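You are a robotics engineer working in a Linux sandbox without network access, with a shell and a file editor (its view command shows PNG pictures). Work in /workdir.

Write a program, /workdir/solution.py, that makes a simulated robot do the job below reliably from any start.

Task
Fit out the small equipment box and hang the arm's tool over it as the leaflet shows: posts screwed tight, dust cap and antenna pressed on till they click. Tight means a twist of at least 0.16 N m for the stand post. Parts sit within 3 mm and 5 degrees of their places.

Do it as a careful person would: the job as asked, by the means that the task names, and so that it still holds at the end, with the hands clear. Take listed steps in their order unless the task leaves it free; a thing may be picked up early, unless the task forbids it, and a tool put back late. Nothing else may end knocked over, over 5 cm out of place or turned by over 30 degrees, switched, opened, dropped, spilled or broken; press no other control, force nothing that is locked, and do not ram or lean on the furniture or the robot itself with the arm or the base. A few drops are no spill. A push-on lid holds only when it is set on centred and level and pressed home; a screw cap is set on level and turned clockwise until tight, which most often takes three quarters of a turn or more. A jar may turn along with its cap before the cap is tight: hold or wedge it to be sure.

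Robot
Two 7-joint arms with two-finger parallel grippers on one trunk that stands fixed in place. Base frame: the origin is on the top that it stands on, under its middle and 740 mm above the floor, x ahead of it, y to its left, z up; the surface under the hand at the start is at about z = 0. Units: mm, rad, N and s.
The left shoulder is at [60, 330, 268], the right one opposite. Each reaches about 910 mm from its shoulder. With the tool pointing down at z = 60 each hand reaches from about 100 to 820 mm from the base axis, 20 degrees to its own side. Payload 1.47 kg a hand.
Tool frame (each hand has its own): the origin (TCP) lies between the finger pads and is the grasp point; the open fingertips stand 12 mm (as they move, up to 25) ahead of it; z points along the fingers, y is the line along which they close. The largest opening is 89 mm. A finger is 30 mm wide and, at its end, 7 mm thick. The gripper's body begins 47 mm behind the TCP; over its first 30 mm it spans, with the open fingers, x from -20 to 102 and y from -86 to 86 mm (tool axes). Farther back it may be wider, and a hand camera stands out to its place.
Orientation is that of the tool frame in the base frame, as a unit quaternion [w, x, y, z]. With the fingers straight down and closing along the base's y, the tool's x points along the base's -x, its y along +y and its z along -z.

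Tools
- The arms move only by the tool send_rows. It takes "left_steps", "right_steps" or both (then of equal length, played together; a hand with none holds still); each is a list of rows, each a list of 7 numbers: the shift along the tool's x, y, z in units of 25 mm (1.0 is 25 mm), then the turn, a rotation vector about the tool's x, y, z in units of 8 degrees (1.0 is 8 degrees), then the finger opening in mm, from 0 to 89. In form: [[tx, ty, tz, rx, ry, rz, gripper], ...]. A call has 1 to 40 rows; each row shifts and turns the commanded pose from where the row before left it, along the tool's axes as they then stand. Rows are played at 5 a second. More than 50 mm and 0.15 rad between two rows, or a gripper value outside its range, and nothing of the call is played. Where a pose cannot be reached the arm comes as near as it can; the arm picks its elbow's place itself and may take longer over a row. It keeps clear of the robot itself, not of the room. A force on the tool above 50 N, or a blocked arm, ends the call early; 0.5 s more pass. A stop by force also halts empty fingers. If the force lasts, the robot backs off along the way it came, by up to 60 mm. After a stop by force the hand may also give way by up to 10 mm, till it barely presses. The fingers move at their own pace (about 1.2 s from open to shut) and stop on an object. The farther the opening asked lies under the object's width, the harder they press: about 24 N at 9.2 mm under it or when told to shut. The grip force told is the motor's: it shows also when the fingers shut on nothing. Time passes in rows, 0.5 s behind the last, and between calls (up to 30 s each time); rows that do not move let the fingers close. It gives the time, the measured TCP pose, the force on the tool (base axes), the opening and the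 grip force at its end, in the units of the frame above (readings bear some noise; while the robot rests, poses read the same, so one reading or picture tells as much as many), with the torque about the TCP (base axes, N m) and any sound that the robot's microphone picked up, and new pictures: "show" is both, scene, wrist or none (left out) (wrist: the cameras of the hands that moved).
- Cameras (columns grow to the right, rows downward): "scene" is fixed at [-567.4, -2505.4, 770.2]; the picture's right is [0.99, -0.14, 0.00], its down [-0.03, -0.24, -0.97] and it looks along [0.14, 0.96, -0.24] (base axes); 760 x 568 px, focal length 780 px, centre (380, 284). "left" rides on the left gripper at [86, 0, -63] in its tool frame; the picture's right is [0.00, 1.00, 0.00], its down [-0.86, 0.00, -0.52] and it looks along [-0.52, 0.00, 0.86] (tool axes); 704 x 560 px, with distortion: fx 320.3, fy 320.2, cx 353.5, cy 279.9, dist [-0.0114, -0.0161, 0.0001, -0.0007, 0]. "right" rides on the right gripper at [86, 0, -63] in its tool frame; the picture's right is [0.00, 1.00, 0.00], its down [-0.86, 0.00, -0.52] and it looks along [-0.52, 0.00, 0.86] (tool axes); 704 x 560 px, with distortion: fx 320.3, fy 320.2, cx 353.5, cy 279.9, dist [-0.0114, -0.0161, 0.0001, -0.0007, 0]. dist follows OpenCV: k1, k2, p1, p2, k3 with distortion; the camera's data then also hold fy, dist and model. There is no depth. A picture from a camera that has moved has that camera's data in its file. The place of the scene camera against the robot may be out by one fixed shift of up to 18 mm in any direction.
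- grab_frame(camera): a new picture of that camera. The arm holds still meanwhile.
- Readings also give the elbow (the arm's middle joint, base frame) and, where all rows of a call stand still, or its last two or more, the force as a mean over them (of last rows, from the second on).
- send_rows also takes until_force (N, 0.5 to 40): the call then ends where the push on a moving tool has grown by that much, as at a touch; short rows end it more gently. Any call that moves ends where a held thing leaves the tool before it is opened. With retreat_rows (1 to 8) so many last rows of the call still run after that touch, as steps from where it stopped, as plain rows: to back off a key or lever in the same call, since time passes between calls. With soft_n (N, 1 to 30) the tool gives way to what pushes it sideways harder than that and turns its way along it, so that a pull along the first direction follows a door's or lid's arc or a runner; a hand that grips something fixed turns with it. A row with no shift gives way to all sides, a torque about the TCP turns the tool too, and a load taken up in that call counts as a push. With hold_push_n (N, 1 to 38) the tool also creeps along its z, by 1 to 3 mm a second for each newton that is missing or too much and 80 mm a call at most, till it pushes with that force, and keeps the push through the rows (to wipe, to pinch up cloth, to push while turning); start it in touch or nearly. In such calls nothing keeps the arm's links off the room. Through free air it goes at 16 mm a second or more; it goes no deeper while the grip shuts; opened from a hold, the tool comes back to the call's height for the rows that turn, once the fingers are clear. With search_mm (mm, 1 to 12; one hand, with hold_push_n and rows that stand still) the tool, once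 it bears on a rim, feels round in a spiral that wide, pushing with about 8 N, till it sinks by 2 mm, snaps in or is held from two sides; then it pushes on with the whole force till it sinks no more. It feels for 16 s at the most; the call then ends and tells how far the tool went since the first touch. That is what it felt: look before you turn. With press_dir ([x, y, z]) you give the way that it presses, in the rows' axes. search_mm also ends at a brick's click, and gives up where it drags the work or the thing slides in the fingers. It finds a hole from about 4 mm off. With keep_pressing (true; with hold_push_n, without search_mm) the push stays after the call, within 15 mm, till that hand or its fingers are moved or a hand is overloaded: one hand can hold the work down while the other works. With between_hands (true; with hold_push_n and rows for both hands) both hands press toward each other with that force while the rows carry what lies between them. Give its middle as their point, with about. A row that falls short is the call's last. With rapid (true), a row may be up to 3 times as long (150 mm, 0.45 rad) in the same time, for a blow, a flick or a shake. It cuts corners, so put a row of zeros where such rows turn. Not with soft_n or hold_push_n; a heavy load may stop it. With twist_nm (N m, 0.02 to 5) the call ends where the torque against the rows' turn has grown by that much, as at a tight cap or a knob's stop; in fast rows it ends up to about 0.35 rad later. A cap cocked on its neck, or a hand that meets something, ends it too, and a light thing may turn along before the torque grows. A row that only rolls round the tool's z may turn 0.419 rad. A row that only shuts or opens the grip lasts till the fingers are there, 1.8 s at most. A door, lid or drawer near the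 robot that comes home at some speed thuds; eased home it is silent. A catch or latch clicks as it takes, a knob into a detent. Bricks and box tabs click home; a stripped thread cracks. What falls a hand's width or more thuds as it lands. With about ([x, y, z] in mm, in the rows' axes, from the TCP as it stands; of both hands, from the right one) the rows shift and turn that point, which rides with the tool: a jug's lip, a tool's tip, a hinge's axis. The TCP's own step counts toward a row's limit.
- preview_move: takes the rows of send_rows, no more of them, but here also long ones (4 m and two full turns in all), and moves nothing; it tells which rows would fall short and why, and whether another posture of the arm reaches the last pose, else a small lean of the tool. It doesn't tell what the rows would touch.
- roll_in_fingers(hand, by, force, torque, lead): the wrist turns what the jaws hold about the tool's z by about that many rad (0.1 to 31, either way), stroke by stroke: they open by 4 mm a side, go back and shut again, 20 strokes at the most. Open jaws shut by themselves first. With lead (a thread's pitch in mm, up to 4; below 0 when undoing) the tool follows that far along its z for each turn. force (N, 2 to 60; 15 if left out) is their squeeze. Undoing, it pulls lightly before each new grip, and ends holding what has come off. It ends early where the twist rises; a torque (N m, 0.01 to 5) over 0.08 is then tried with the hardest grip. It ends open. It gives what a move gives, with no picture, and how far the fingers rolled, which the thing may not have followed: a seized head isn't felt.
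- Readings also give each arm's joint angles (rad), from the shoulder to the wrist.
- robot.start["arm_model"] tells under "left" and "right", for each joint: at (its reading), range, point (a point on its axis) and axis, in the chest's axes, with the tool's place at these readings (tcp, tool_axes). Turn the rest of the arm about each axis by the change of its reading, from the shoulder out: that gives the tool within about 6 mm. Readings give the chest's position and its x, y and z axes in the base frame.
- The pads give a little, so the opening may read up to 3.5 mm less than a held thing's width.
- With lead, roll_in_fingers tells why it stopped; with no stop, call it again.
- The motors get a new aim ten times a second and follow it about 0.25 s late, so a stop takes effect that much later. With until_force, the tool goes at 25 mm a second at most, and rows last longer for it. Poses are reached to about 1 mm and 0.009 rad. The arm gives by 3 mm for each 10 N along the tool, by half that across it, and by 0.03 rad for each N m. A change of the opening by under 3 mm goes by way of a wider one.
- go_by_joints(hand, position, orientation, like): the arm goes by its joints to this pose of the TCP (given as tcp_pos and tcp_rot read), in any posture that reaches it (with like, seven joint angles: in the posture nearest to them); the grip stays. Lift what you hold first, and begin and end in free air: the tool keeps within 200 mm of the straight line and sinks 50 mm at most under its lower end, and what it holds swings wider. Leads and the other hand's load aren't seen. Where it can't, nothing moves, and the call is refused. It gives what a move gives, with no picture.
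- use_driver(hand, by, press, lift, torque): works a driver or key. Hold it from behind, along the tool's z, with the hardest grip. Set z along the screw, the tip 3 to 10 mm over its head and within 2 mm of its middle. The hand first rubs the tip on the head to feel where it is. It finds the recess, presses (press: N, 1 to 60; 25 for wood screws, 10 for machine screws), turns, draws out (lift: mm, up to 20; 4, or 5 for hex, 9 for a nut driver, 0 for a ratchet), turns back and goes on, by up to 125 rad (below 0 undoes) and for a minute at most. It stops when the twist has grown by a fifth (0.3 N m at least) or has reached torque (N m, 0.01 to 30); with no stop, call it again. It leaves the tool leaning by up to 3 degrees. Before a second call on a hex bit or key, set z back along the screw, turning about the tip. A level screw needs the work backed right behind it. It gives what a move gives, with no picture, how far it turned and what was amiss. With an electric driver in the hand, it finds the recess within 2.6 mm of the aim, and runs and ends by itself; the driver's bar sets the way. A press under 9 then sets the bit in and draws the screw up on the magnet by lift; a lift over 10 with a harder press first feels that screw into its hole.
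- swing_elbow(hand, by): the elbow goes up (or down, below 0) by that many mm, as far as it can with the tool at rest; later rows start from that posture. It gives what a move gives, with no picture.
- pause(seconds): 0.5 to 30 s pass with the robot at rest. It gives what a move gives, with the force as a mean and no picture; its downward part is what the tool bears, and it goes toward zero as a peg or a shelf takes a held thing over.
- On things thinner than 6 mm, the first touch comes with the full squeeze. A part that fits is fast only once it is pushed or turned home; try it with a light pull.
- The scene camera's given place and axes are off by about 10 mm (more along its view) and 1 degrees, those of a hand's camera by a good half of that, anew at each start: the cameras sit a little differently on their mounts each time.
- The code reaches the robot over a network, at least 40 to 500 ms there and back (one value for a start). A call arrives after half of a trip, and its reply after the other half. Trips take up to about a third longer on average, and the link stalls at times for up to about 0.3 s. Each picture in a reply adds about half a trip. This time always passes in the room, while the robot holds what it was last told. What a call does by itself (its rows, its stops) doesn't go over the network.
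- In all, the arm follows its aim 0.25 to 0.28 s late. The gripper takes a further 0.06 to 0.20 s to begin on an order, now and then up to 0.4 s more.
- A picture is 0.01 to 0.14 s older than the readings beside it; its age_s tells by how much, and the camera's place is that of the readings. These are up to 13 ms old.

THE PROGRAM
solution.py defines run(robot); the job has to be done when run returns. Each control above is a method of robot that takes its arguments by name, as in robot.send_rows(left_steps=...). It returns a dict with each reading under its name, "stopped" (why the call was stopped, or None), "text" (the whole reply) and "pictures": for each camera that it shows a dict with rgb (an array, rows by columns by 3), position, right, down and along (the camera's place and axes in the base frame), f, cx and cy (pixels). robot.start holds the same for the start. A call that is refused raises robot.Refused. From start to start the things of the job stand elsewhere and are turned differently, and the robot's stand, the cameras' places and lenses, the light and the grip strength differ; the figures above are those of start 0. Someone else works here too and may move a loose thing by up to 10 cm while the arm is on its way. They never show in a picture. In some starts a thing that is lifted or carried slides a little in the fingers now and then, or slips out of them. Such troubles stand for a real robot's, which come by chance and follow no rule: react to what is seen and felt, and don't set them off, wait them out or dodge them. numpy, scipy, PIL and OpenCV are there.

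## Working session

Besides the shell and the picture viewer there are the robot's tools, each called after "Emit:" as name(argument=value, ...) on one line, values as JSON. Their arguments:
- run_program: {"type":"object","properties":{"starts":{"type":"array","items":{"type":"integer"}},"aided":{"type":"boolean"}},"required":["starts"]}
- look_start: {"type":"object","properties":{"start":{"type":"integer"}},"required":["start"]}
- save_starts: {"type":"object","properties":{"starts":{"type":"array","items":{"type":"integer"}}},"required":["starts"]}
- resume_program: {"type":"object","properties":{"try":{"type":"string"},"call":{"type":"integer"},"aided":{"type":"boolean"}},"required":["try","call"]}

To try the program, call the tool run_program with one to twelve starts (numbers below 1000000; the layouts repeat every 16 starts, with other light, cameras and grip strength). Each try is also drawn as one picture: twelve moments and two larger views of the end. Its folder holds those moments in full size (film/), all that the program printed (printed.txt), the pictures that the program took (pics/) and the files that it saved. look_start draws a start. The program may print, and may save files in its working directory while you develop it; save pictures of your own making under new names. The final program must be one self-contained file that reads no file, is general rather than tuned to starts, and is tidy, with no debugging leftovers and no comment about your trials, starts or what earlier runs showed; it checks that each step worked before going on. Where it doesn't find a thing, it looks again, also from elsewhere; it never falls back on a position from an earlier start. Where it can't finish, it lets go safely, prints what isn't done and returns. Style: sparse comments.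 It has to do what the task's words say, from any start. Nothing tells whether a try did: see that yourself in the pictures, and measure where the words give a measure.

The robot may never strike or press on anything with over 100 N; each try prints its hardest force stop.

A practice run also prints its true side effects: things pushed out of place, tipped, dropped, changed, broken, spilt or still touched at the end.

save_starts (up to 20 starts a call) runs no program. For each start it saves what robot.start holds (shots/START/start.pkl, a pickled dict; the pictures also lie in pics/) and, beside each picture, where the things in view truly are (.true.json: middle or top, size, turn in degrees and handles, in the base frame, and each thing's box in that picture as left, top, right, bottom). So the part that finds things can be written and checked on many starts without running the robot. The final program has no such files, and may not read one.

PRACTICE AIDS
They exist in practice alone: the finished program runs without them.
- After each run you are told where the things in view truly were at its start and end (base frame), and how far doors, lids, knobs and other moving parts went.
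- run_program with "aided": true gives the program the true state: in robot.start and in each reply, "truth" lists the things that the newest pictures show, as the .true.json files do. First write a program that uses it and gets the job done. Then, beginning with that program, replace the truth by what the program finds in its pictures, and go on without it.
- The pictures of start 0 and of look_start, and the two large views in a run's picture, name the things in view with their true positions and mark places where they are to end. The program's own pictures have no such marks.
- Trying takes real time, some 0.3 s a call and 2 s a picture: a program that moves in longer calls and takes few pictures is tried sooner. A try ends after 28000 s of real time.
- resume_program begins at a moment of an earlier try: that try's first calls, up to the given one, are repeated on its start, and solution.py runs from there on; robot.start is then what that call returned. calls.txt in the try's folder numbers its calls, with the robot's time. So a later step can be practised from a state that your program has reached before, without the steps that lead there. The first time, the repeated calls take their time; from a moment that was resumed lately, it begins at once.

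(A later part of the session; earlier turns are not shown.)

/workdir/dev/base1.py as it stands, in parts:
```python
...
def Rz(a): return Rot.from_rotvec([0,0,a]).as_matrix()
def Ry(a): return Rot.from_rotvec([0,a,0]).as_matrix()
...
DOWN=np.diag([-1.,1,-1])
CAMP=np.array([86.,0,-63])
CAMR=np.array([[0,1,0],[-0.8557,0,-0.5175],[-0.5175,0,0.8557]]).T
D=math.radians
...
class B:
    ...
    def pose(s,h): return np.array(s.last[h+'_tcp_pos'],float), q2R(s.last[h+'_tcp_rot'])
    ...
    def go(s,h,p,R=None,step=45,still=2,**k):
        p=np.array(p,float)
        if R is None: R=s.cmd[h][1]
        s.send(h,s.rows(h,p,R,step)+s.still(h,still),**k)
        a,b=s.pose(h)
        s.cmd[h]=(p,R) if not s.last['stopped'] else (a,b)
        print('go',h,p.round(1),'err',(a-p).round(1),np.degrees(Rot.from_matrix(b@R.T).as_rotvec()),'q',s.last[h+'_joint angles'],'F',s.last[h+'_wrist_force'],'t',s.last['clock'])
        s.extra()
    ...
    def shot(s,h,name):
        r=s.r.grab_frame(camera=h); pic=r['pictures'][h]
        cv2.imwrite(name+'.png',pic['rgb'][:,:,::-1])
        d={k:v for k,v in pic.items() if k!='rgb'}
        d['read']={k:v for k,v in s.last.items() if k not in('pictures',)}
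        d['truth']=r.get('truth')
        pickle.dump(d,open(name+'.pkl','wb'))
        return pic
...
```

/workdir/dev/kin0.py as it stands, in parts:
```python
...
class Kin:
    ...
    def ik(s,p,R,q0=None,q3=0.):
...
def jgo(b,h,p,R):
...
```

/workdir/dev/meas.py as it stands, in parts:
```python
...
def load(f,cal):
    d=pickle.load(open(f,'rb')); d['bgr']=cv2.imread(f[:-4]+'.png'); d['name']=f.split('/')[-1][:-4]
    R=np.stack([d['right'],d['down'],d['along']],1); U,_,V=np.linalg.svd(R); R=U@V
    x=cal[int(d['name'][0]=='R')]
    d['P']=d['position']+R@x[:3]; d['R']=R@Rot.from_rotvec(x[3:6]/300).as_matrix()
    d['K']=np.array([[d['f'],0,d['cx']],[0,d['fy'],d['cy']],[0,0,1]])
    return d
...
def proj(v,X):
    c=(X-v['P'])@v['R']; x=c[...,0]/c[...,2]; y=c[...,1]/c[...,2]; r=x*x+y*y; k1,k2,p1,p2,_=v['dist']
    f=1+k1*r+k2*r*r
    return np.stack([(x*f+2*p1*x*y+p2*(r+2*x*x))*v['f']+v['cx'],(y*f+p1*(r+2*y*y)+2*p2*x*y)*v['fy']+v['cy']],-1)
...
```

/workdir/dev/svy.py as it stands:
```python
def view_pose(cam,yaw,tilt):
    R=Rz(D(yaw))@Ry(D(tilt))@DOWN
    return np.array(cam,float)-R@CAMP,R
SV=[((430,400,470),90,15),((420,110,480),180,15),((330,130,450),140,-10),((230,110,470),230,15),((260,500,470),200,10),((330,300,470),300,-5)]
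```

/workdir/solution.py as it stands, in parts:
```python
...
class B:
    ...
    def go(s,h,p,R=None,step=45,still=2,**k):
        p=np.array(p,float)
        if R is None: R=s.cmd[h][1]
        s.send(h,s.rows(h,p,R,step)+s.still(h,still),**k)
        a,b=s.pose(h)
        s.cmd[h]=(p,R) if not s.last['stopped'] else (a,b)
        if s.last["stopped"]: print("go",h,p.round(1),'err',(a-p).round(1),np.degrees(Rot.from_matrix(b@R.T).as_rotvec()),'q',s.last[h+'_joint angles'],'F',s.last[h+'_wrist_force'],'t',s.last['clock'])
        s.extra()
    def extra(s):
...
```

View /workdir/pics/m.png

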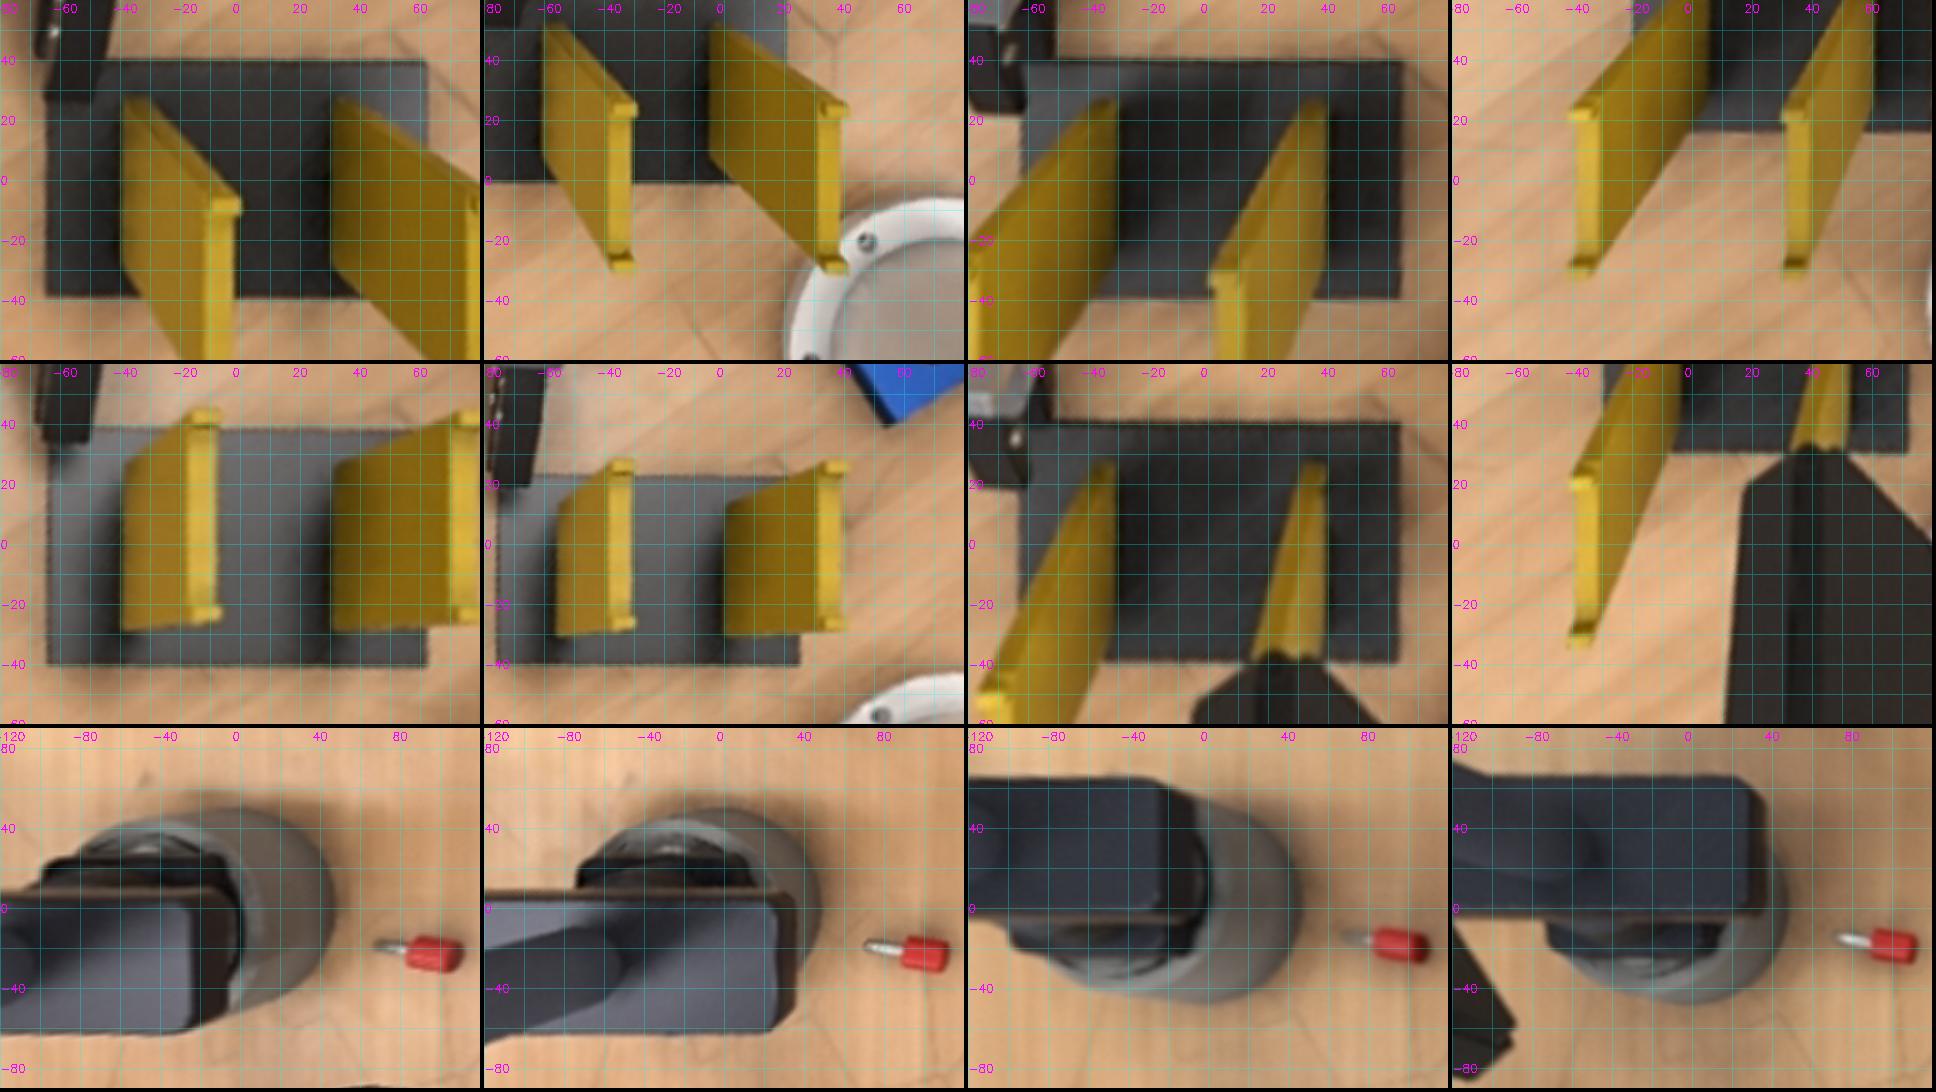

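View /workdir/shots/6/pics/000_scene.png

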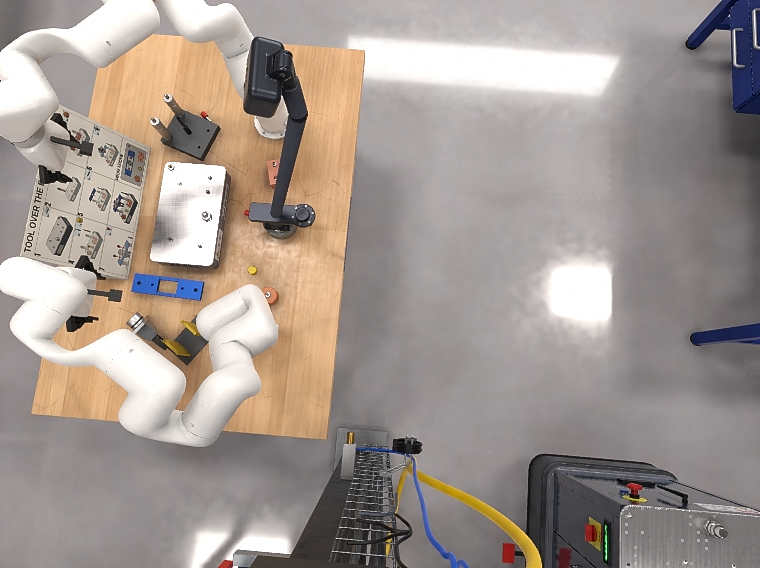

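```bash
cd /workdir && cat > /tmp/a.py <<'EOF'
exec(open('/workdir/dev/dims.py').read()); exec(open('/workdir/dev/kin0.py').read()); exec(open('/workdir/dev/svy.py').read())
s=pickle.load(open('shots/0/start.pkl','rb')); p=s['pictures']['left']; k=Kin(s,'left')
m=np.zeros((560,704),bool); m[5:335,5:-5]=1; m[5:500,235:470]=1
xs=np.arange(750,-151,-50); ys=np.arange(700,-701,-50); G=np.stack([*np.meshgrid(xs,ys,indexing='ij'),np.zeros((len(xs),len(ys)))+20],-1)
def cover(SV):
    C=np.zeros(G.shape[:2],int)
    for sd in (1,-1):
        for c,yaw,tilt in SV:
            t,R=view_pose((c[0],c[1]*sd,c[2]),yaw*sd,tilt)
            if sd==1: print(t.round(),k.ik(t,R))
            v=dict(p); v['P']=t+R@CAMP; v['R']=R@CAMR; uv=proj(v,G); d=(G-v['P'])@v['R']
            ok=(uv[...,0]>0)&(uv[...,0]<703)&(uv[...,1]>0)&(uv[...,1]<559)&(d[...,2]>50)&(np.hypot(d[...,0],d[...,1])<1.5*d[...,2])&(np.linalg.norm(d,axis=-1)<700)
            ok[ok]=m[uv[ok][:,1].astype(int),uv[ok][:,0].astype(int)]; C+=ok
    print('     ',' '.join(f'{y//10:3d}' for y in ys))
    for x,r in zip(xs,C): print(f'{x:5d}',' '.join(f'{c:3d}' for c in r))
cover(SV)
cover([((520,400,470),90,20),((540,330,480),170,5),((420,110,480),180,20),((330,130,450),140,-5),((230,110,470),230,20),((260,480,470),200,15),((330,300,470),290,0)])
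EOF
python /tmp/a.py
```

```text
[430. 467. 387.] (array([-0.5 , -0.17,  0.  ,  1.77,  0.23,  1.67, -2.06]), np.True_)
[353. 110. 397.] (array([ 0.76, -0.52,  0.  ,  2.11, -0.18,  1.37,  0.78]), np.True_)
[257. 191. 403.] (array([ 0.63, -0.6 ,  0.  ,  2.05, -0.01,  1.87, -0.07]), np.True_)
[187.  59. 387.] (array([ 1.32, -0.47,  0.  ,  2.02, -0.22,  1.74,  2.17]), np.True_)
[191. 475. 393.] (array([-0.97, -1.04,  0.  ,  2.35,  0.1 ,  1.69, -0.6 ]), np.True_)
[376. 221. 415.] (array([ 0.29, -0.5 ,  0.  ,  1.99,  0.06,  1.59,  2.39]), np.True_)
       70  65  60  55  50  45  40  35  30  25  20  15  10   5   0  -5 -10 -15 -20 -25 -30 -35 -40 -45 -50 -55 -60 -65 -70
  750   0   0   1   1   1   2   2   2   2   2   2   1   1   1   2   1   1   1   2   2   2   2   2   2   1   1   1   0   0
  700   0   0   1   1   2   2   2   2   2   2   2   1   1   2   4   2   1   1   2   2   2   2   2   2   2   1   1   0   0
  650   0   0   1   2   3   2   2   2   3   2   2   1   3   4   4   4   3   1   2   3   3   2   2   2   3   2   1   0   0
  600   1   1   1   2   3   3   3   4   4   4   5   5   5   6   6   6   5   5   5   4   4   4   3   3   3   2   1   1   1
  550   1   1   1   2   3   4   4   4   5   5   6   6   6   6   6   6   6   6   6   5   5   4   4   4   3   2   1   1   1
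  500   1   2   2   3   3   3   4   6   6   6   7   7   6   6   6   6   6   7   7   6   6   6   4   3   3   3   2   2   1
  450   1   2   3   3   3   4   5   7   7   6   8   7   7   6   6   6   7   7   8   6   7   7   5   4   3   3   3   2   1
  400   1   2   3   4   4   4   4   6   7   7   8   7   7   7   6   7   7   7   8   7   7   6   4   4   4   4   3   2   1
  350   2   3   4   4   4   4   5   6   6   8   9   7   7   7   8   7   7   7   9   8   6   6   5   4   4   4   4   3   2
  300   2   3   4   4   4   4   5   5   7   7   9   8   8   7   8   7   8   8   9   7   7   5   5   4   4   4   4   3   2
  250   2   3   4   4   4   4   4   6   6   7   8   8   8   8   8   8   8   8   8   7   6   6   4   4   4   4   4   3   2
  200   1   2   3   4   4   4   5   6   6   7   9   8   8   8  10   8   8   8   9   7   6   6   5   4   4   4   3   2   1
  150   1   2   3   3   3   4   4   4   5   6   8   7   8   9   8   9   8   7   8   6   4   4   4   4   3   3   3   2   1
  100   1   1   3   3   4   4   4   5   6   6   7   8   7   8   8   8   7   7   7   6   6   5   4   4   4   3   3   1   1
   50   1   1   3   4   4   4   4   5   6   6   5   7   7   8   8   8   7   7   5   6   6   5   4   4   4   4   3   1   1
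    0   1   1   2   3   4   4   4   5   6   6   6   6   7   8   8   8   7   6   6   6   6   5   4   4   4   3   2   1   1
  -50   1   1   2   2   3   4   4   3   5   5   5   4   6   6   6   6   6   4   5   5   5   3   4   4   3   2   2   1   1
 -100   1   0   0   1   1   3   3   3   4   4   4   5   4   4   4   4   4   5   4   4   4   3   3   3   1   1   0   0   1
 -150   0   0   0   1   1   1   3   3   3   4   4   3   3   3   2   3   3   3   4   4   3   3   3   1   1   1   0   0   0
[520. 459. 381.] (array([-0.44,  0.12,  0.  ,  1.47,  0.32,  1.7 , -1.99]), np.True_)
[461. 344. 410.] (array([-0.05, -0.3 ,  0.  ,  1.85,  0.02,  1.51, -0.22]), np.True_)
[361. 110. 391.] (array([ 0.78, -0.56,  0.  ,  2.18, -0.25,  1.28,  0.82]), np.True_)
[260. 189. 395.] (array([ 0.62, -0.67,  0.  ,  2.12, -0.01,  1.77, -0.08]), np.True_)
[192.  65. 381.] (array([ 1.35, -0.44,  0.  ,  2.03, -0.28,  1.77,  2.2 ]), np.True_)
[197. 457. 387.] (array([-0.94, -1.16,  0.  ,  2.43,  0.15,  1.65, -0.57]), np.True_)
[359. 219. 407.] (array([ 0.35, -0.49,  0.  ,  1.99,  0.  ,  1.65,  2.27]), np.True_)
       70  65  60  55  50  45  40  35  30  25  20  15  10   5   0  -5 -10 -15 -20 -25 -30 -35 -40 -45 -50 -55 -60 -65 -70
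  750   1   0   0   1   1   2   2   2   2   2   2   2   1   2   2   1   1   2   2   2   2   2   2   2   1   1   0   0   1
  700   2   2   1   3   3   2   2   2   3   2   2   2   1   4   2   3   1   2   2   3   3   2   2   2   3   3   1   1   2
  650   2   2   2   3   4   4   4   5   5   5   4   4   6   6   6   6   6   4   4   5   5   5   4   4   4   3   2   2   2
  600   2   2   2   3   3   4   5   5   5   5   7   8   8   8   8   8   8   8   7   5   5   5   5   4   3   3   2   2   2
  550   2   2   3   4   4   5   5   6   7   7   7   9   9   8   8   8   9   9   7   7   7   6   5   5   4   4   2   2   2
  500   2   3   4   4   4   5   6   7   8   7   9   9   9   8   8   8   9   9   9   7   8   7   6   5   4   4   4   3   2
  450   2   3   4   5   5   5   6   7   8   9   9   9   9   9   8   9   9   9   9   9   8   7   6   5   5   5   4   3   2
  400   3   4   5   5   5   5   7   7   8   9  10  10   9   9   9   9   9   9  10   9   8   7   7   5   5   5   5   4   3
  350   3   4   5   5   5   5   6   7   8   8  10  11  10   9  10   9  10  11  10   8   8   7   6   5   5   5   5   4   3
  300   2   3   4   5   5   5   6   8   8   8   9  10  10  11  10  11  10  10   9   8   8   8   6   5   5   5   4   3   2
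  250   1   2   4   5   5   5   6   8   8   8   8   8  10  11  12  11  10   8   8   8   8   8   6   5   5   5   4   2   1
  200   1   2   3   4   4   5   5   5   6   7   8   9   8  11  11  11   8   9   8   7   6   5   5   5   4   4   3   2   1
  150   1   1   3   4   5   5   5   5   6   8   8   9   7   8  10   8   7   9   8   8   6   5   5   5   5   4   3   1   1
  100   1   1   3   5   5   5   5   6   8   8   7   8   7   8   8   8   7   8   7   8   7   5   5   5   5   5   3   1   1
   50   1   1   3   4   5   5   5   5   7   8   7   8   7   8   8   8   7   8   7   8   7   5   5   5   5   4   3   1   1
    0   1   1   1   3   3   3   3   3   5   6   6   6   7   8   8   8   7   6   6   6   5   3   3   3   4   3   1   1   1
  -50   1   0   0   1   3   3   3   3   4   6   6   6   5   8   8   8   5   6   6   6   4   3   3   3   3   1   0   0   1
 -100   0   0   0   1   1   3   3   3   3   3   4   4   3   4   6   4   3   4   4   3   3   3   3   3   1   1   0   0   0
 -150   0   0   0   0   1   1   3   3   3   3   2   3   3   2   2   3   3   3   2   3   3   3   3   1   1   0   0   0   0
```

```bash
cd /workdir && cat > dev/svy.py <<'EOF'
def view_pose(cam,yaw,tilt):
    R=Rz(D(yaw))@Ry(D(tilt))@DOWN
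    return np.array(cam,float)-R@CAMP,R
SV=[((520,400,470),90,20),((540,330,480),170,5),((420,110,480),180,20),((330,130,450),140,-5),((230,110,470),230,20),((260,480,470),200,15),((330,300,470),290,0)]
EOF
cat dev/base1.py dev/kin0.py dev/svy.py > solution.py; cat >> solution.py <<'EOF'
def run(robot):
    b=B(robot)
    pickle.dump({k:v for k,v in robot.start.items() if k!='pictures'},open('start.pk','wb'))
    box=None
    for h,s in (('left',1),('right',-1)):
        p,R=b.pose(h); b.go(h,[p[0],p[1],410],still=0)
    for h,s in (('right',-1),('left',1)):
        jgo(b,h,[390,520*s,400],Rz(D(120*s))@DOWN)
    for h,s in (('left',1),('right',-1)):
        for i,(c,yaw,tilt) in enumerate(SV):
            if jgo(b,h,*view_pose((c[0],c[1]*s,c[2]),yaw*s,tilt)):
                b.shot(h,f'{h[0].upper()}{i:02d}')
                for t in pickle.load(open(f'{h[0].upper()}{i:02d}.pkl','rb'))['truth']:
                    if 'equipment box' in t['name']: box=t
        x,y,_=box['centre']; a=D(box['yaw']+90); x-=30*math.cos(a); y-=30*math.sin(a)
        for i,yaw in enumerate((-90,90) if h=='left' else (90,-90)):
            R=Rz(D(yaw)+a)@DOWN
            jgo(b,h,[x,y,350],R)
            if jgo(b,h,[x,y,200],R): b.shot(h,f'{h[0].upper()}{i+10:02d}')
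            jgo(b,h,[x,y,350],R)
        jgo(b,h,[390,520*s,400],Rz(D(120*s))@DOWN)
EOF
```

```text
(no output)
```

Emit:
run_program(starts=[16,17,18,19], aided=true)

```text
start 16: the program ran to its end; ended at 100 s after 50 calls; force stops 0; side effects: none; picture: runs/010_start16/film.png
truly, at the start (base frame, mm): small round nest middle [206.0, 51.0, 27.0], turned -157.0 degrees; small oblong nest middle [196.0, -168.0, 27.0], turned -98.0 degrees; red lock pin middle [260.0, -417.0, 8.0], turned 78.0 degrees; red lock pin middle [193.0, -300.0, 8.0], turned 92.0 degrees; tool bridge middle [364.0, 141.0, 6.0], turned -9.0 degrees; gripper tool middle [121.0, 198.0, 65.0], turned 66.0 degrees; yellow dust cap middle [552.0, 174.0, 10.0], turned 166.0 degrees; stub antenna middle [403.0, -354.0, 77.0], turned -98.0 degrees; stand post middle [458.0, -322.0, 88.0], turned -98.0 degrees; stand post middle [447.0, -401.0, 88.0], turned -98.0 degrees; peg block middle [403.0, -354.0, 19.0], turned -98.0 degrees; small equipment box middle [360.0, -90.0, 50.0], turned -90.0 degrees; transit cradle middle [340.0, 270.0, 53.0], turned -90.0 degrees; tool stand leaflet middle [621.0, -88.0, 133.0], turned -87.0 degrees
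truly, at the end (base frame, mm): small round nest middle [206.0, 51.0, 27.0], turned -157.0 degrees; small oblong nest middle [196.0, -168.0, 27.0], turned -98.0 degrees; red lock pin middle [260.0, -417.0, 8.0], turned 78.0 degrees; red lock pin middle [193.0, -300.0, 8.0], turned 92.0 degrees; tool bridge middle [364.0, 141.0, 6.0], turned -9.0 degrees; gripper tool middle [121.0, 198.0, 65.0], turned 66.0 degrees; yellow dust cap middle [552.0, 174.0, 10.0], turned 166.0 degrees; stub antenna middle [403.0, -354.0, 77.0], turned -98.0 degrees; stand post middle [458.0, -322.0, 88.0], turned -98.0 degrees; stand post middle [447.0, -401.0, 88.0], turned -98.0 degrees; peg block middle [403.0, -354.0, 19.0], turned -98.0 degrees; transit cradle middle [340.0, 270.0, 53.0], turned -90.0 degrees
00.] err [ 0.  -0.5 -0.8] [ 0.24 -0.08  0.16] dq [-0.1   0.    0.11 -0.   -0.02  0.    0.02] t 40.5 None
jgo left [330. -90. 350.] err [0.6 0.5 0.1] [ 0.24 -0.08  0.32] dq [-0.11  0.    0.12 -0.   -0.01  0.    0.01] t 43.6 None
jgo left [330. -90. 350.] err [ 0.2  0.3 -0.2] [-0.08  0.08  0.08] dq [-0.02 -0.    0.02  0.   -0.   -0.    0.  ] t 48.3 None
jgo left [330. -90. 200.] err [0.2 0.2 0. ] [-0.08  0.08  0.08] dq [-0.04 -0.    0.04  0.   -0.    0.    0.  ] t 50.1 None
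jgo left [330. -90. 350.] err [0.2 0.1 0. ] [-0.16  0.    0.08] dq [-0.06 -0.    0.06  0.   -0.   -0.01  0.  ] t 52.5 None
jgo left [390. 520. 400.] err [-0.3  0.4  0.4] [-0.2   0.11 -0.1 ] dq [ 0.03  0.   -0.02 -0.   -0.01  0.    0.  ] t 55.5 None
jgo right [ 520.  -459.3  381.4] err [ 0.2 -0.  -0.5] [-0.21  0.23  0.12] dq [ 0.03  0.   -0.03 -0.   -0.    0.01  0.  ] t 57.3 None
jgo right [ 461.  -343.9  409.7] err [-0.1  0.1 -0. ] [-0.1   0.16 -0.12] dq [ 0.    0.    0.   -0.   -0.    0.01  0.  ] t 61.2 None
jgo right [ 360.7 -110.   391.4] err [-0.1  0.6  0.2] [-0.23 -0.17 -0.04] dq [ 0.02 -0.   -0.01 -0.   -0.02  0.    0.01] t 64.3 None
jgo right [ 260.2 -188.6  394.7] err [ 0.  -0.2 -0.6] [0.1  0.04 0.02] dq [-0.01 -0.    0.01  0.    0.   -0.   -0.01] t 67.2 None
jgo right [191.9 -64.6 381.4] err [-0.3 -0.  -0.1] [-0.16  0.13  0.11] dq [-0.08  0.    0.06 -0.    0.02 -0.01 -0.03] t 71.7 None
jgo right [ 197.3 -457.2  386.9] err [ 0.   0.4 -0.3] [ 0.08 -0.07 -0.09] dq [ 0.02 -0.   -0.01  0.   -0.01 -0.    0.01] t 76.6 None
jgo right [ 359.4 -219.2  407. ] err [ 0.3 -0.  -0.3] [ 0.04 -0.25  0.21] dq [-0.04 -0.    0.03  0.    0.01 -0.   -0.02] t 81.8 None
jgo right [330. -90. 350.] err [-0.4  0.  -0.2] [-0.08  0.08  0.  ] dq [ 0.  0.  0. -0. -0.  0.  0.] t 84.1 None
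jgo right [330. -90. 200.] err [0.7 0.1 0.6] [-0.08  0.24  0.  ] dq [-0.03  0.    0.03 -0.01  0.01  0.   -0.01] t 85.8 None
jgo right [330. -90. 350.] err [ 0.2  0.5 -0.3] [0. 0. 0.] dq [ 0.  0.  0.  0. -0. -0.  0.] t 88.3 None
jgo right [330. -90. 350.] err [0.1 0.1 0.2] [ 0.08 -0.08  0.16] dq [-0.01 -0.    0.01  0.    0.   -0.   -0.01] t 93.0 None
jgo right [330. -90. 200.] err [ 0.5  0.1 -0.4] [-0.16 -0.    0.16] dq [-0.02  0.    0.02 -0.    0.   -0.   -0.01] t 94.6 None
jgo right [330. -90. 350.] err [-0.6  0.3  0.2] [ 0.16 -0.32  0.16] dq [-0.03 -0.    0.03  0.    0.01 -0.   -0.01] t 97.0 None
jgo right [ 390. -520.  400.] err [-0.6 -0.3  0.5] [ 0.06 -0.1   0.1 ] dq [ 0.02 -0.   -0.02  0.   -0.    0.    0.  ] t 99.6 None

start 17: the program ran to its end; ended at 77 s after 50 calls; force stops 0; side effects: none; picture: runs/010_start17/film.png
truly, at the start (base frame, mm): small round nest middle [148.0, -176.0, 27.0], turned 56.0 degrees; small oblong nest middle [363.0, -519.0, 27.0], turned 55.0 degrees; red lock pin middle [195.0, -249.0, 8.0], turned 88.0 degrees; red lock pin middle [494.0, -355.0, 8.0], turned 18.0 degrees; tool bridge middle [345.0, 152.0, 6.0], turned -2.0 degrees; gripper tool middle [73.0, 141.0, 65.0], turned -110.0 degrees; yellow dust cap middle [203.0, 232.0, 10.0], turned -68.0 degrees; stub antenna middle [290.0, -369.0, 77.0], turned -101.0 degrees; stand post middle [347.0, -339.0, 88.0], turned -101.0 degrees; stand post middle [332.0, -418.0, 88.0], turned -101.0 degrees; small equipment box middle [360.0, -90.0, 50.0], turned -90.0 degrees; tool stand leaflet middle [609.0, -52.0, 133.0], turned -97.0 degrees; transit cradle middle [340.0, 270.0, 53.0], turned -90.0 degrees; peg block middle [290.0, -369.0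, 19.0], turned -101.0 degrees
truly, at the end (base frame, mm): small round nest middle [148.0, -176.0, 27.0], turned 56.0 degrees; small oblong nest middle [363.0, -519.0, 27.0], turned 55.0 degrees; red lock pin middle [195.0, -249.0, 8.0], turned 88.0 degrees; red lock pin middle [494.0, -355.0, 8.0], turned 18.0 degrees; tool bridge middle [345.0, 152.0, 6.0], turned -2.0 degrees; gripper tool middle [73.0, 141.0, 65.0], turned -110.0 degrees; yellow dust cap middle [203.0, 232.0, 10.0], turned -68.0 degrees; stub antenna middle [290.0, -369.0, 77.0], turned -101.0 degrees; stand post middle [347.0, -339.0, 88.0], turned -101.0 degrees; stand post middle [332.0, -418.0, 88.0], turned -101.0 degrees; peg block middle [290.0, -369.0, 19.0], turned -101.0 degrees; transit cradle middle [340.0, 270.0, 53.0], turned -90.0 degrees
ft [390. 520. 400.] err [ 1.1 -1.2 -0.2] [-0.06 -0.1  -0.  ] dq [ 0.02 -0.   -0.01  0.   -0.   -0.    0.01] t 43.0 None
      | head pan, tilt: [-0.209, 1.148]
jgo right [ 520.  -459.3  381.4] err [ 0.2  0.3 -0.4] [-0.05  0.2   0.28] dq [ 0.02  0.01 -0.02 -0.01  0.    0.01 -0.  ] t 44.4 None
      | head pan, tilt: [-0.209, 1.148]
jgo right [ 461.  -343.9  409.7] err [ 0.2 -0.1 -0.2] [-0.09  0.04 -0.24] dq [-0.01  0.    0.01 -0.   -0.    0.    0.  ] t 47.4 None
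      | head pan, tilt: [-0.209, 1.148]
jgo right [ 360.7 -110.   391.4] err [-0.6  0.1  0.1] [-0.04 -0.04  0.23] dq [ 0.02  0.   -0.02 -0.   -0.01  0.    0.01] t 49.6 None
      | head pan, tilt: [-0.209, 1.148]
jgo right [ 260.2 -188.6  394.7] err [-0.7 -0.4 -0.1] [-0.03 -0.25  0.18] dq [-0.01 -0.01  0.01  0.    0.   -0.   -0.  ] t 51.7 None
      | head pan, tilt: [-0.209, 1.148]
jgo right [191.9 -64.6 381.4] err [-0.4  0.1  0.1] [-0.06 -0.17  0.17] dq [-0.08 -0.    0.06  0.    0.02 -0.01 -0.03] t 55.3 None
      | head pan, tilt: [-0.209, 1.148]
jgo right [ 197.3 -457.2  386.9] err [-0.2 -0.  -0.5] [-0.01  0.17  0.  ] dq [ 0.02  0.   -0.    0.   -0.01 -0.    0.01] t 59.4 None
      | head pan, tilt: [-0.209, 1.148]
jgo right [ 359.4 -219.2  407. ] err [0.2 0.6 0.1] [-0.03 -0.16 -0.11] dq [-0.04 -0.    0.03  0.    0.01 -0.   -0.01] t 63.5 None
      | head pan, tilt: [-0.209, 1.148]
jgo right [330. -90. 350.] err [-0.3  0.1 -0.4] [0.   0.16 0.08] dq [ 0.    0.   -0.01  0.    0.    0.   -0.  ] t 65.2 None
      | head pan, tilt: [-0.209, 1.148]
jgo right [330. -90. 200.] err [0.  0.4 0.4] [0.08 0.24 0.  ] dq [-0.03  0.    0.02 -0.    0.01  0.   -0.01] t 66.5 None
      | head pan, tilt: [-0.209, 1.148]
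jgo right [330. -90. 350.] err [-0.2 -0.3  0.1] [ 0.16 -0.    0.  ] dq [-0. -0.  0.  0.  0. -0. -0.] t 68.0 None
      | head pan, tilt: [-0.209, 1.148]
jgo right [330. -90. 350.] err [-0.6  0.2 -0.2] [ 0.    0.   -0.16] dq [-0. -0.  0.  0.  0. -0.  0.] t 72.3 None
      | head pan, tilt: [-0.209, 1.148]
jgo right [330. -90. 200.] err [ 0.3 -0.1  0.3] [-0.16 -0.   -0.16] dq [-0.01  0.    0.01 -0.    0.    0.   -0.  ] t 73.6 None
      | head pan, tilt: [-0.209, 1.148]
jgo right [330. -90. 350.] err [-0.2  0.2  0. ] [ 0.08 -0.24 -0.16] dq [-0.02 -0.    0.02  0.    0.01 -0.   -0.  ] t 75.2 None
      | head pan, tilt: [-0.209, 1.148]
jgo right [ 390. -520.  400.] err [-0.4 -1.   0.5] [ 0.33 -0.34  0.  ] dq [ 0.02 -0.   -0.02 -0.    0.   -0.    0.  ] t 77.3 None
      | head pan, tilt: [-0.209, 1.148]

start 18: the program ran to its end; ended at 84 s after 50 calls; force stops 0; side effects: none; picture: runs/010_start18/film.png
truly, at the start (base frame, mm): small round nest middle [506.0, 354.0, 27.0], turned -13.0 degrees; small oblong nest middle [209.0, 37.0, 27.0], turned -53.0 degrees; red lock pin middle [270.0, -239.0, 8.0], turned -159.0 degrees; red lock pin middle [385.0, -338.0, 8.0], turned -32.0 degrees; tool bridge middle [404.0, 268.0, 6.0], turned -4.0 degrees; gripper tool middle [95.0, 214.0, 65.0], turned -41.0 degrees; yellow dust cap middle [131.0, 100.0, 10.0], turned 44.0 degrees; stub antenna middle [431.0, -210.0, 77.0], turned -89.0 degrees; stand post middle [480.0, -169.0, 88.0], turned -89.0 degrees; stand post middle [481.0, -249.0, 88.0], turned -89.0 degrees; peg block middle [431.0, -210.0, 19.0], turned -89.0 degrees; small equipment box middle [360.0, 60.0, 50.0], turned -90.0 degrees; transit cradle middle [340.0, 420.0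, 53.0], turned -90.0 degrees; tool stand leaflet middle [638.0, 44.0, 133.0], turned -90.0 degrees
truly, at the end (base frame, mm): small round nest middle [506.0, 354.0, 27.0], turned -13.0 degrees; small oblong nest middle [209.0, 37.0, 27.0], turned -53.0 degrees; red lock pin middle [270.0, -239.0, 8.0], turned -159.0 degrees; red lock pin middle [385.0, -338.0, 8.0], turned -32.0 degrees; tool bridge middle [404.0, 268.0, 6.0], turned -4.0 degrees; gripper tool middle [95.0, 214.0, 65.0], turned -41.0 degrees; yellow dust cap middle [131.0, 100.0, 10.0], turned 44.0 degrees; stub antenna middle [431.0, -210.0, 77.0], turned -89.0 degrees; stand post middle [480.0, -169.0, 88.0], turned -89.0 degrees; stand post middle [481.0, -249.0, 88.0], turned -89.0 degrees; transit cradle middle [340.0, 420.0, 53.0], turned -90.0 degrees
0.08 -0.08 -0.16] dq [-0.05  0.    0.05 -0.    0.01  0.   -0.01] t 34.8 None
jgo left [330.  60. 350.] err [0.  0.3 0.2] [ 0.08 -0.24 -0.16] dq [-0.03 -0.    0.02  0.    0.   -0.   -0.01] t 36.6 None
jgo left [330.  60. 350.] err [ 0.6  0.4 -0.3] [-0.16  0.   -0.16] dq [ 0.02 -0.   -0.02  0.   -0.   -0.   -0.  ] t 41.0 None
jgo left [330.  60. 200.] err [ 0.4 -0.1  0.4] [-0.08  0.08 -0.16] dq [ 0.    0.   -0.01 -0.   -0.    0.   -0.  ] t 42.3 None
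jgo left [330.  60. 350.] err [ 0.4  0.2 -0.1] [-0.24 -0.08 -0.16] dq [-0.01 -0.    0.01  0.    0.   -0.   -0.01] t 43.9 None
jgo left [390. 520. 400.] err [-0.4  0.2  0.4] [-0.1   0.06 -0.  ] dq [ 0.02  0.   -0.02 -0.   -0.    0.    0.  ] t 46.4 None
jgo right [ 520.  -459.3  381.4] err [ 0.2 -0.  -0.3] [0.03 0.31 0.14] dq [ 0.03  0.   -0.03 -0.01  0.    0.01 -0.  ] t 47.7 None
jgo right [ 461.  -343.9  409.7] err [-0.2  0.   0.3] [ 0.02  0.05 -0.  ] dq [-0.01  0.    0.01 -0.    0.    0.   -0.  ] t 50.8 None
jgo right [ 360.7 -110.   391.4] err [-0.6  0.5 -0.4] [-0.13 -0.28  0.09] dq [ 0.02 -0.   -0.01  0.   -0.02  0.    0.01] t 53.1 None
jgo right [ 260.2 -188.6  394.7] err [-0.2 -0.2  0.4] [-0.01 -0.    0.03] dq [-0.01 -0.    0.01 -0.    0.    0.   -0.  ] t 55.2 None
jgo right [191.9 -64.6 381.4] err [-0.   0.3 -0.2] [ 0.12 -0.15 -0.08] dq [-0.08 -0.    0.06  0.    0.02 -0.01 -0.02] t 58.9 None
jgo right [ 197.3 -457.2  386.9] err [0.  0.3 0. ] [ 0.18 -0.21 -0.18] dq [ 0.02 -0.   -0.01  0.   -0.01 -0.    0.02] t 63.0 None
jgo right [ 359.4 -219.2  407. ] err [ 0.3 -0.1 -0.5] [-0.12 -0.23  0.05] dq [-0.04 -0.    0.03  0.    0.01 -0.   -0.02] t 67.3 None
jgo right [330.  60. 350.] err [ 0.4 -0.8 -0.1] [0.08 0.08 0.16] dq [-0.06 -0.    0.05  0.    0.    0.   -0.01] t 69.9 None
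jgo right [330.  60. 200.] err [ 0.1 -0.3  0.1] [0.08 0.08 0.16] dq [-0.07  0.    0.07  0.   -0.    0.   -0.  ] t 72.0 None
jgo right [330.  60. 350.] err [-0.3  0.1  0.8] [0.24 0.08 0.08] dq [-0.09 -0.    0.09 -0.    0.    0.   -0.  ] t 73.8 None
jgo right [330.  60. 350.] err [-0.1 -0.1  0.3] [ 0.  0. -0.] dq [-0.13  0.    0.13 -0.    0.    0.    0.  ] t 78.1 None
jgo right [330.  60. 200.] err [-0.4  0.1  0. ] [-0.16 -0.   -0.  ] dq [-0.14  0.    0.15 -0.   -0.01  0.    0.01] t 79.5 None
jgo right [330.  60. 350.] err [-0.1 -0.3  0.2] [ 0.08 -0.08 -0.08] dq [-0.16 -0.    0.16  0.    0.   -0.    0.  ] t 81.0 None
jgo right [ 390. -520.  400.] err [-0.8  0.1 -0.2] [0.   0.   0.16] dq [ 0.02 -0.   -0.02  0.   -0.01  0.    0.  ] t 83.5 None

start 19: the program ran to its end; ended at 84 s after 50 calls; force stops 0; side effects: none; picture: runs/010_start19/film.png
truly, at the start (base frame, mm): small round nest middle [511.0, 203.0, 27.0], turned 33.0 degrees; small oblong nest middle [206.0, -189.0, 27.0], turned 145.0 degrees; red lock pin middle [472.0, -307.0, 8.0], turned -134.0 degrees; red lock pin middle [539.0, -367.0, 8.0], turned -138.0 degrees; tool bridge middle [332.0, 134.0, 6.0], turned -11.0 degrees; stub antenna middle [301.0, -390.0, 77.0], turned -85.0 degrees; stand post middle [347.0, -345.0, 88.0], turned -85.0 degrees; stand post middle [355.0, -425.0, 88.0], turned -85.0 degrees; peg block middle [301.0, -390.0, 19.0], turned -85.0 degrees; small equipment box middle [360.0, -90.0, 50.0], turned -90.0 degrees; transit cradle middle [340.0, 270.0, 53.0], turned -90.0 degrees; tool stand leaflet middle [618.0, -85.0, 133.0], turned -87.0 degrees
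truly, at the end (base frame, mm): small round nest middle [511.0, 203.0, 27.0], turned 33.0 degrees; small oblong nest middle [206.0, -189.0, 27.0], turned 145.0 degrees; red lock pin middle [472.0, -307.0, 8.0], turned -134.0 degrees; red lock pin middle [539.0, -367.0, 8.0], turned -138.0 degrees; tool bridge middle [332.0, 134.0, 6.0], turned -11.0 degrees; gripper tool middle [143.0, 188.0, 65.0], turned -103.0 degrees; yellow dust cap middle [119.0, -91.0, 10.0], turned 98.0 degrees; stub antenna middle [301.0, -390.0, 77.0], turned -85.0 degrees; stand post middle [347.0, -345.0, 88.0], turned -85.0 degrees; stand post middle [355.0, -425.0, 88.0], turned -85.0 degrees; peg block middle [301.0, -390.0, 19.0], turned -85.0 degrees; transit cradle middle [340.0, 270.0, 53.0], turned -90.0 degrees
.1 -0.1  0. ] [ 0.16  0.   -0.16] dq [-0.11  0.    0.11 -0.   -0.02  0.    0.01] t 35.3 None
jgo left [330. -90. 350.] err [0.  0.1 0.4] [-0.24 -0.24 -0.16] dq [-0.12 -0.    0.13  0.   -0.01 -0.01  0.  ] t 37.0 None
jgo left [330. -90. 350.] err [ 0.4  0.2 -0.5] [ 0.08  0.08 -0.16] dq [-0.06  0.    0.07 -0.   -0.01  0.   -0.  ] t 41.5 None
jgo left [330. -90. 200.] err [0.1 0.3 0.2] [ 0.24  0.08 -0.08] dq [-0.08  0.    0.08 -0.   -0.01  0.01  0.01] t 42.8 None
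jgo left [330. -90. 350.] err [ 0.1  0.1 -0.2] [-0.16  0.   -0.16] dq [-0.1  -0.    0.1   0.   -0.01 -0.    0.  ] t 44.5 None
jgo left [390. 520. 400.] err [-0.6  0.3 -0.6] [ 0.06  0.1  -0.1 ] dq [ 0.01 -0.   -0.01  0.   -0.01 -0.    0.  ] t 47.1 None
jgo right [ 520.  -459.3  381.4] err [-0.1 -0.2  0. ] [-0.05 -0.09  0.07] dq [ 0.03 -0.   -0.03  0.    0.   -0.   -0.  ] t 48.6 None
jgo right [ 461.  -343.9  409.7] err [ 0.1  0.2 -0.1] [ 0.03 -0.06 -0.12] dq [-0.01 -0.    0.01  0.    0.   -0.   -0.  ] t 51.9 None
jgo right [ 360.7 -110.   391.4] err [-0.5  0.3  0.2] [-0.25 -0.04  0.07] dq [ 0.02  0.   -0.01 -0.   -0.01  0.01  0.01] t 54.3 None
jgo right [ 260.2 -188.6  394.7] err [-0.2 -0.  -0.2] [ 0.03 -0.1   0.17] dq [-0.01 -0.    0.01  0.    0.   -0.   -0.01] t 56.5 None
jgo right [191.9 -64.6 381.4] err [-0.2  0.3 -0.4] [ 0.24 -0.06  0.18] dq [-0.08 -0.01  0.06  0.01  0.02 -0.01 -0.03] t 60.3 None
jgo right [ 197.3 -457.2  386.9] err [ 0.1 -0.  -0.2] [ 0.38 -0.24  0.07] dq [ 0.02  0.   -0.01 -0.   -0.01 -0.    0.01] t 64.5 None
jgo right [ 359.4 -219.2  407. ] err [-0.   0.3 -0.5] [-0.03 -0.16  0.05] dq [-0.04 -0.    0.03  0.    0.01 -0.   -0.01] t 68.9 None
jgo right [330. -90. 350.] err [-0.7  0.3 -0.1] [-0.08  0.08 -0.08] dq [ 0.  0. -0. -0. -0.  0.  0.] t 70.6 None
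jgo right [330. -90. 200.] err [-0.4 -0.2 -0.2] [ 0.    0.32 -0.16] dq [-0.03  0.    0.03 -0.    0.01  0.   -0.01] t 72.0 None
jgo right [330. -90. 350.] err [0.  0.  0.2] [ 0.16 -0.   -0.16] dq [-0. -0.  0.  0.  0. -0.  0.] t 73.7 None
jgo right [330. -90. 350.] err [0.  0.1 0. ] [ 0.   -0.16 -0.  ] dq [-0.01 -0.    0.01  0.    0.   -0.   -0.  ] t 78.2 None
jgo right [330. -90. 200.] err [ 0.   0.  -0.2] [-0.16 -0.   -0.16] dq [-0.02  0.    0.02 -0.    0.   -0.   -0.  ] t 79.5 None
jgo right [330. -90. 350.] err [0.  0.3 0.1] [ 0.08 -0.24 -0.  ] dq [-0.03 -0.    0.02  0.    0.01 -0.   -0.01] t 81.2 None
jgo right [ 390. -520.  400.] err [-0.2 -0.1  0.1] [-0.04 -0.16 -0.25] dq [ 0.01 -0.   -0.01  0.   -0.   -0.    0.01] t 83.7 None
```

```bash
cd /workdir && sed -i 's/quiet=False/quiet=True/' dev/kin0.py solution.py && sed -i 's/^        s.extra()$/        pass/' solution.py && grep -n "quiet\|extra()" solution.py | cut -c1-120
```

```text
48:        s.g[h]=w; s.send(h,[[0,0,0,0,0,0,w]]); print('grip',w,s.last[h+'_grip_width'],s.last[h+'_grip_force']); s.ext
103:    print('jgo',h,p.round(1),'err',(a-p).round(1),np.degrees(Rot.from_matrix(Rm@R.T).as_rotvec()),'dq',np.array(b.la
```

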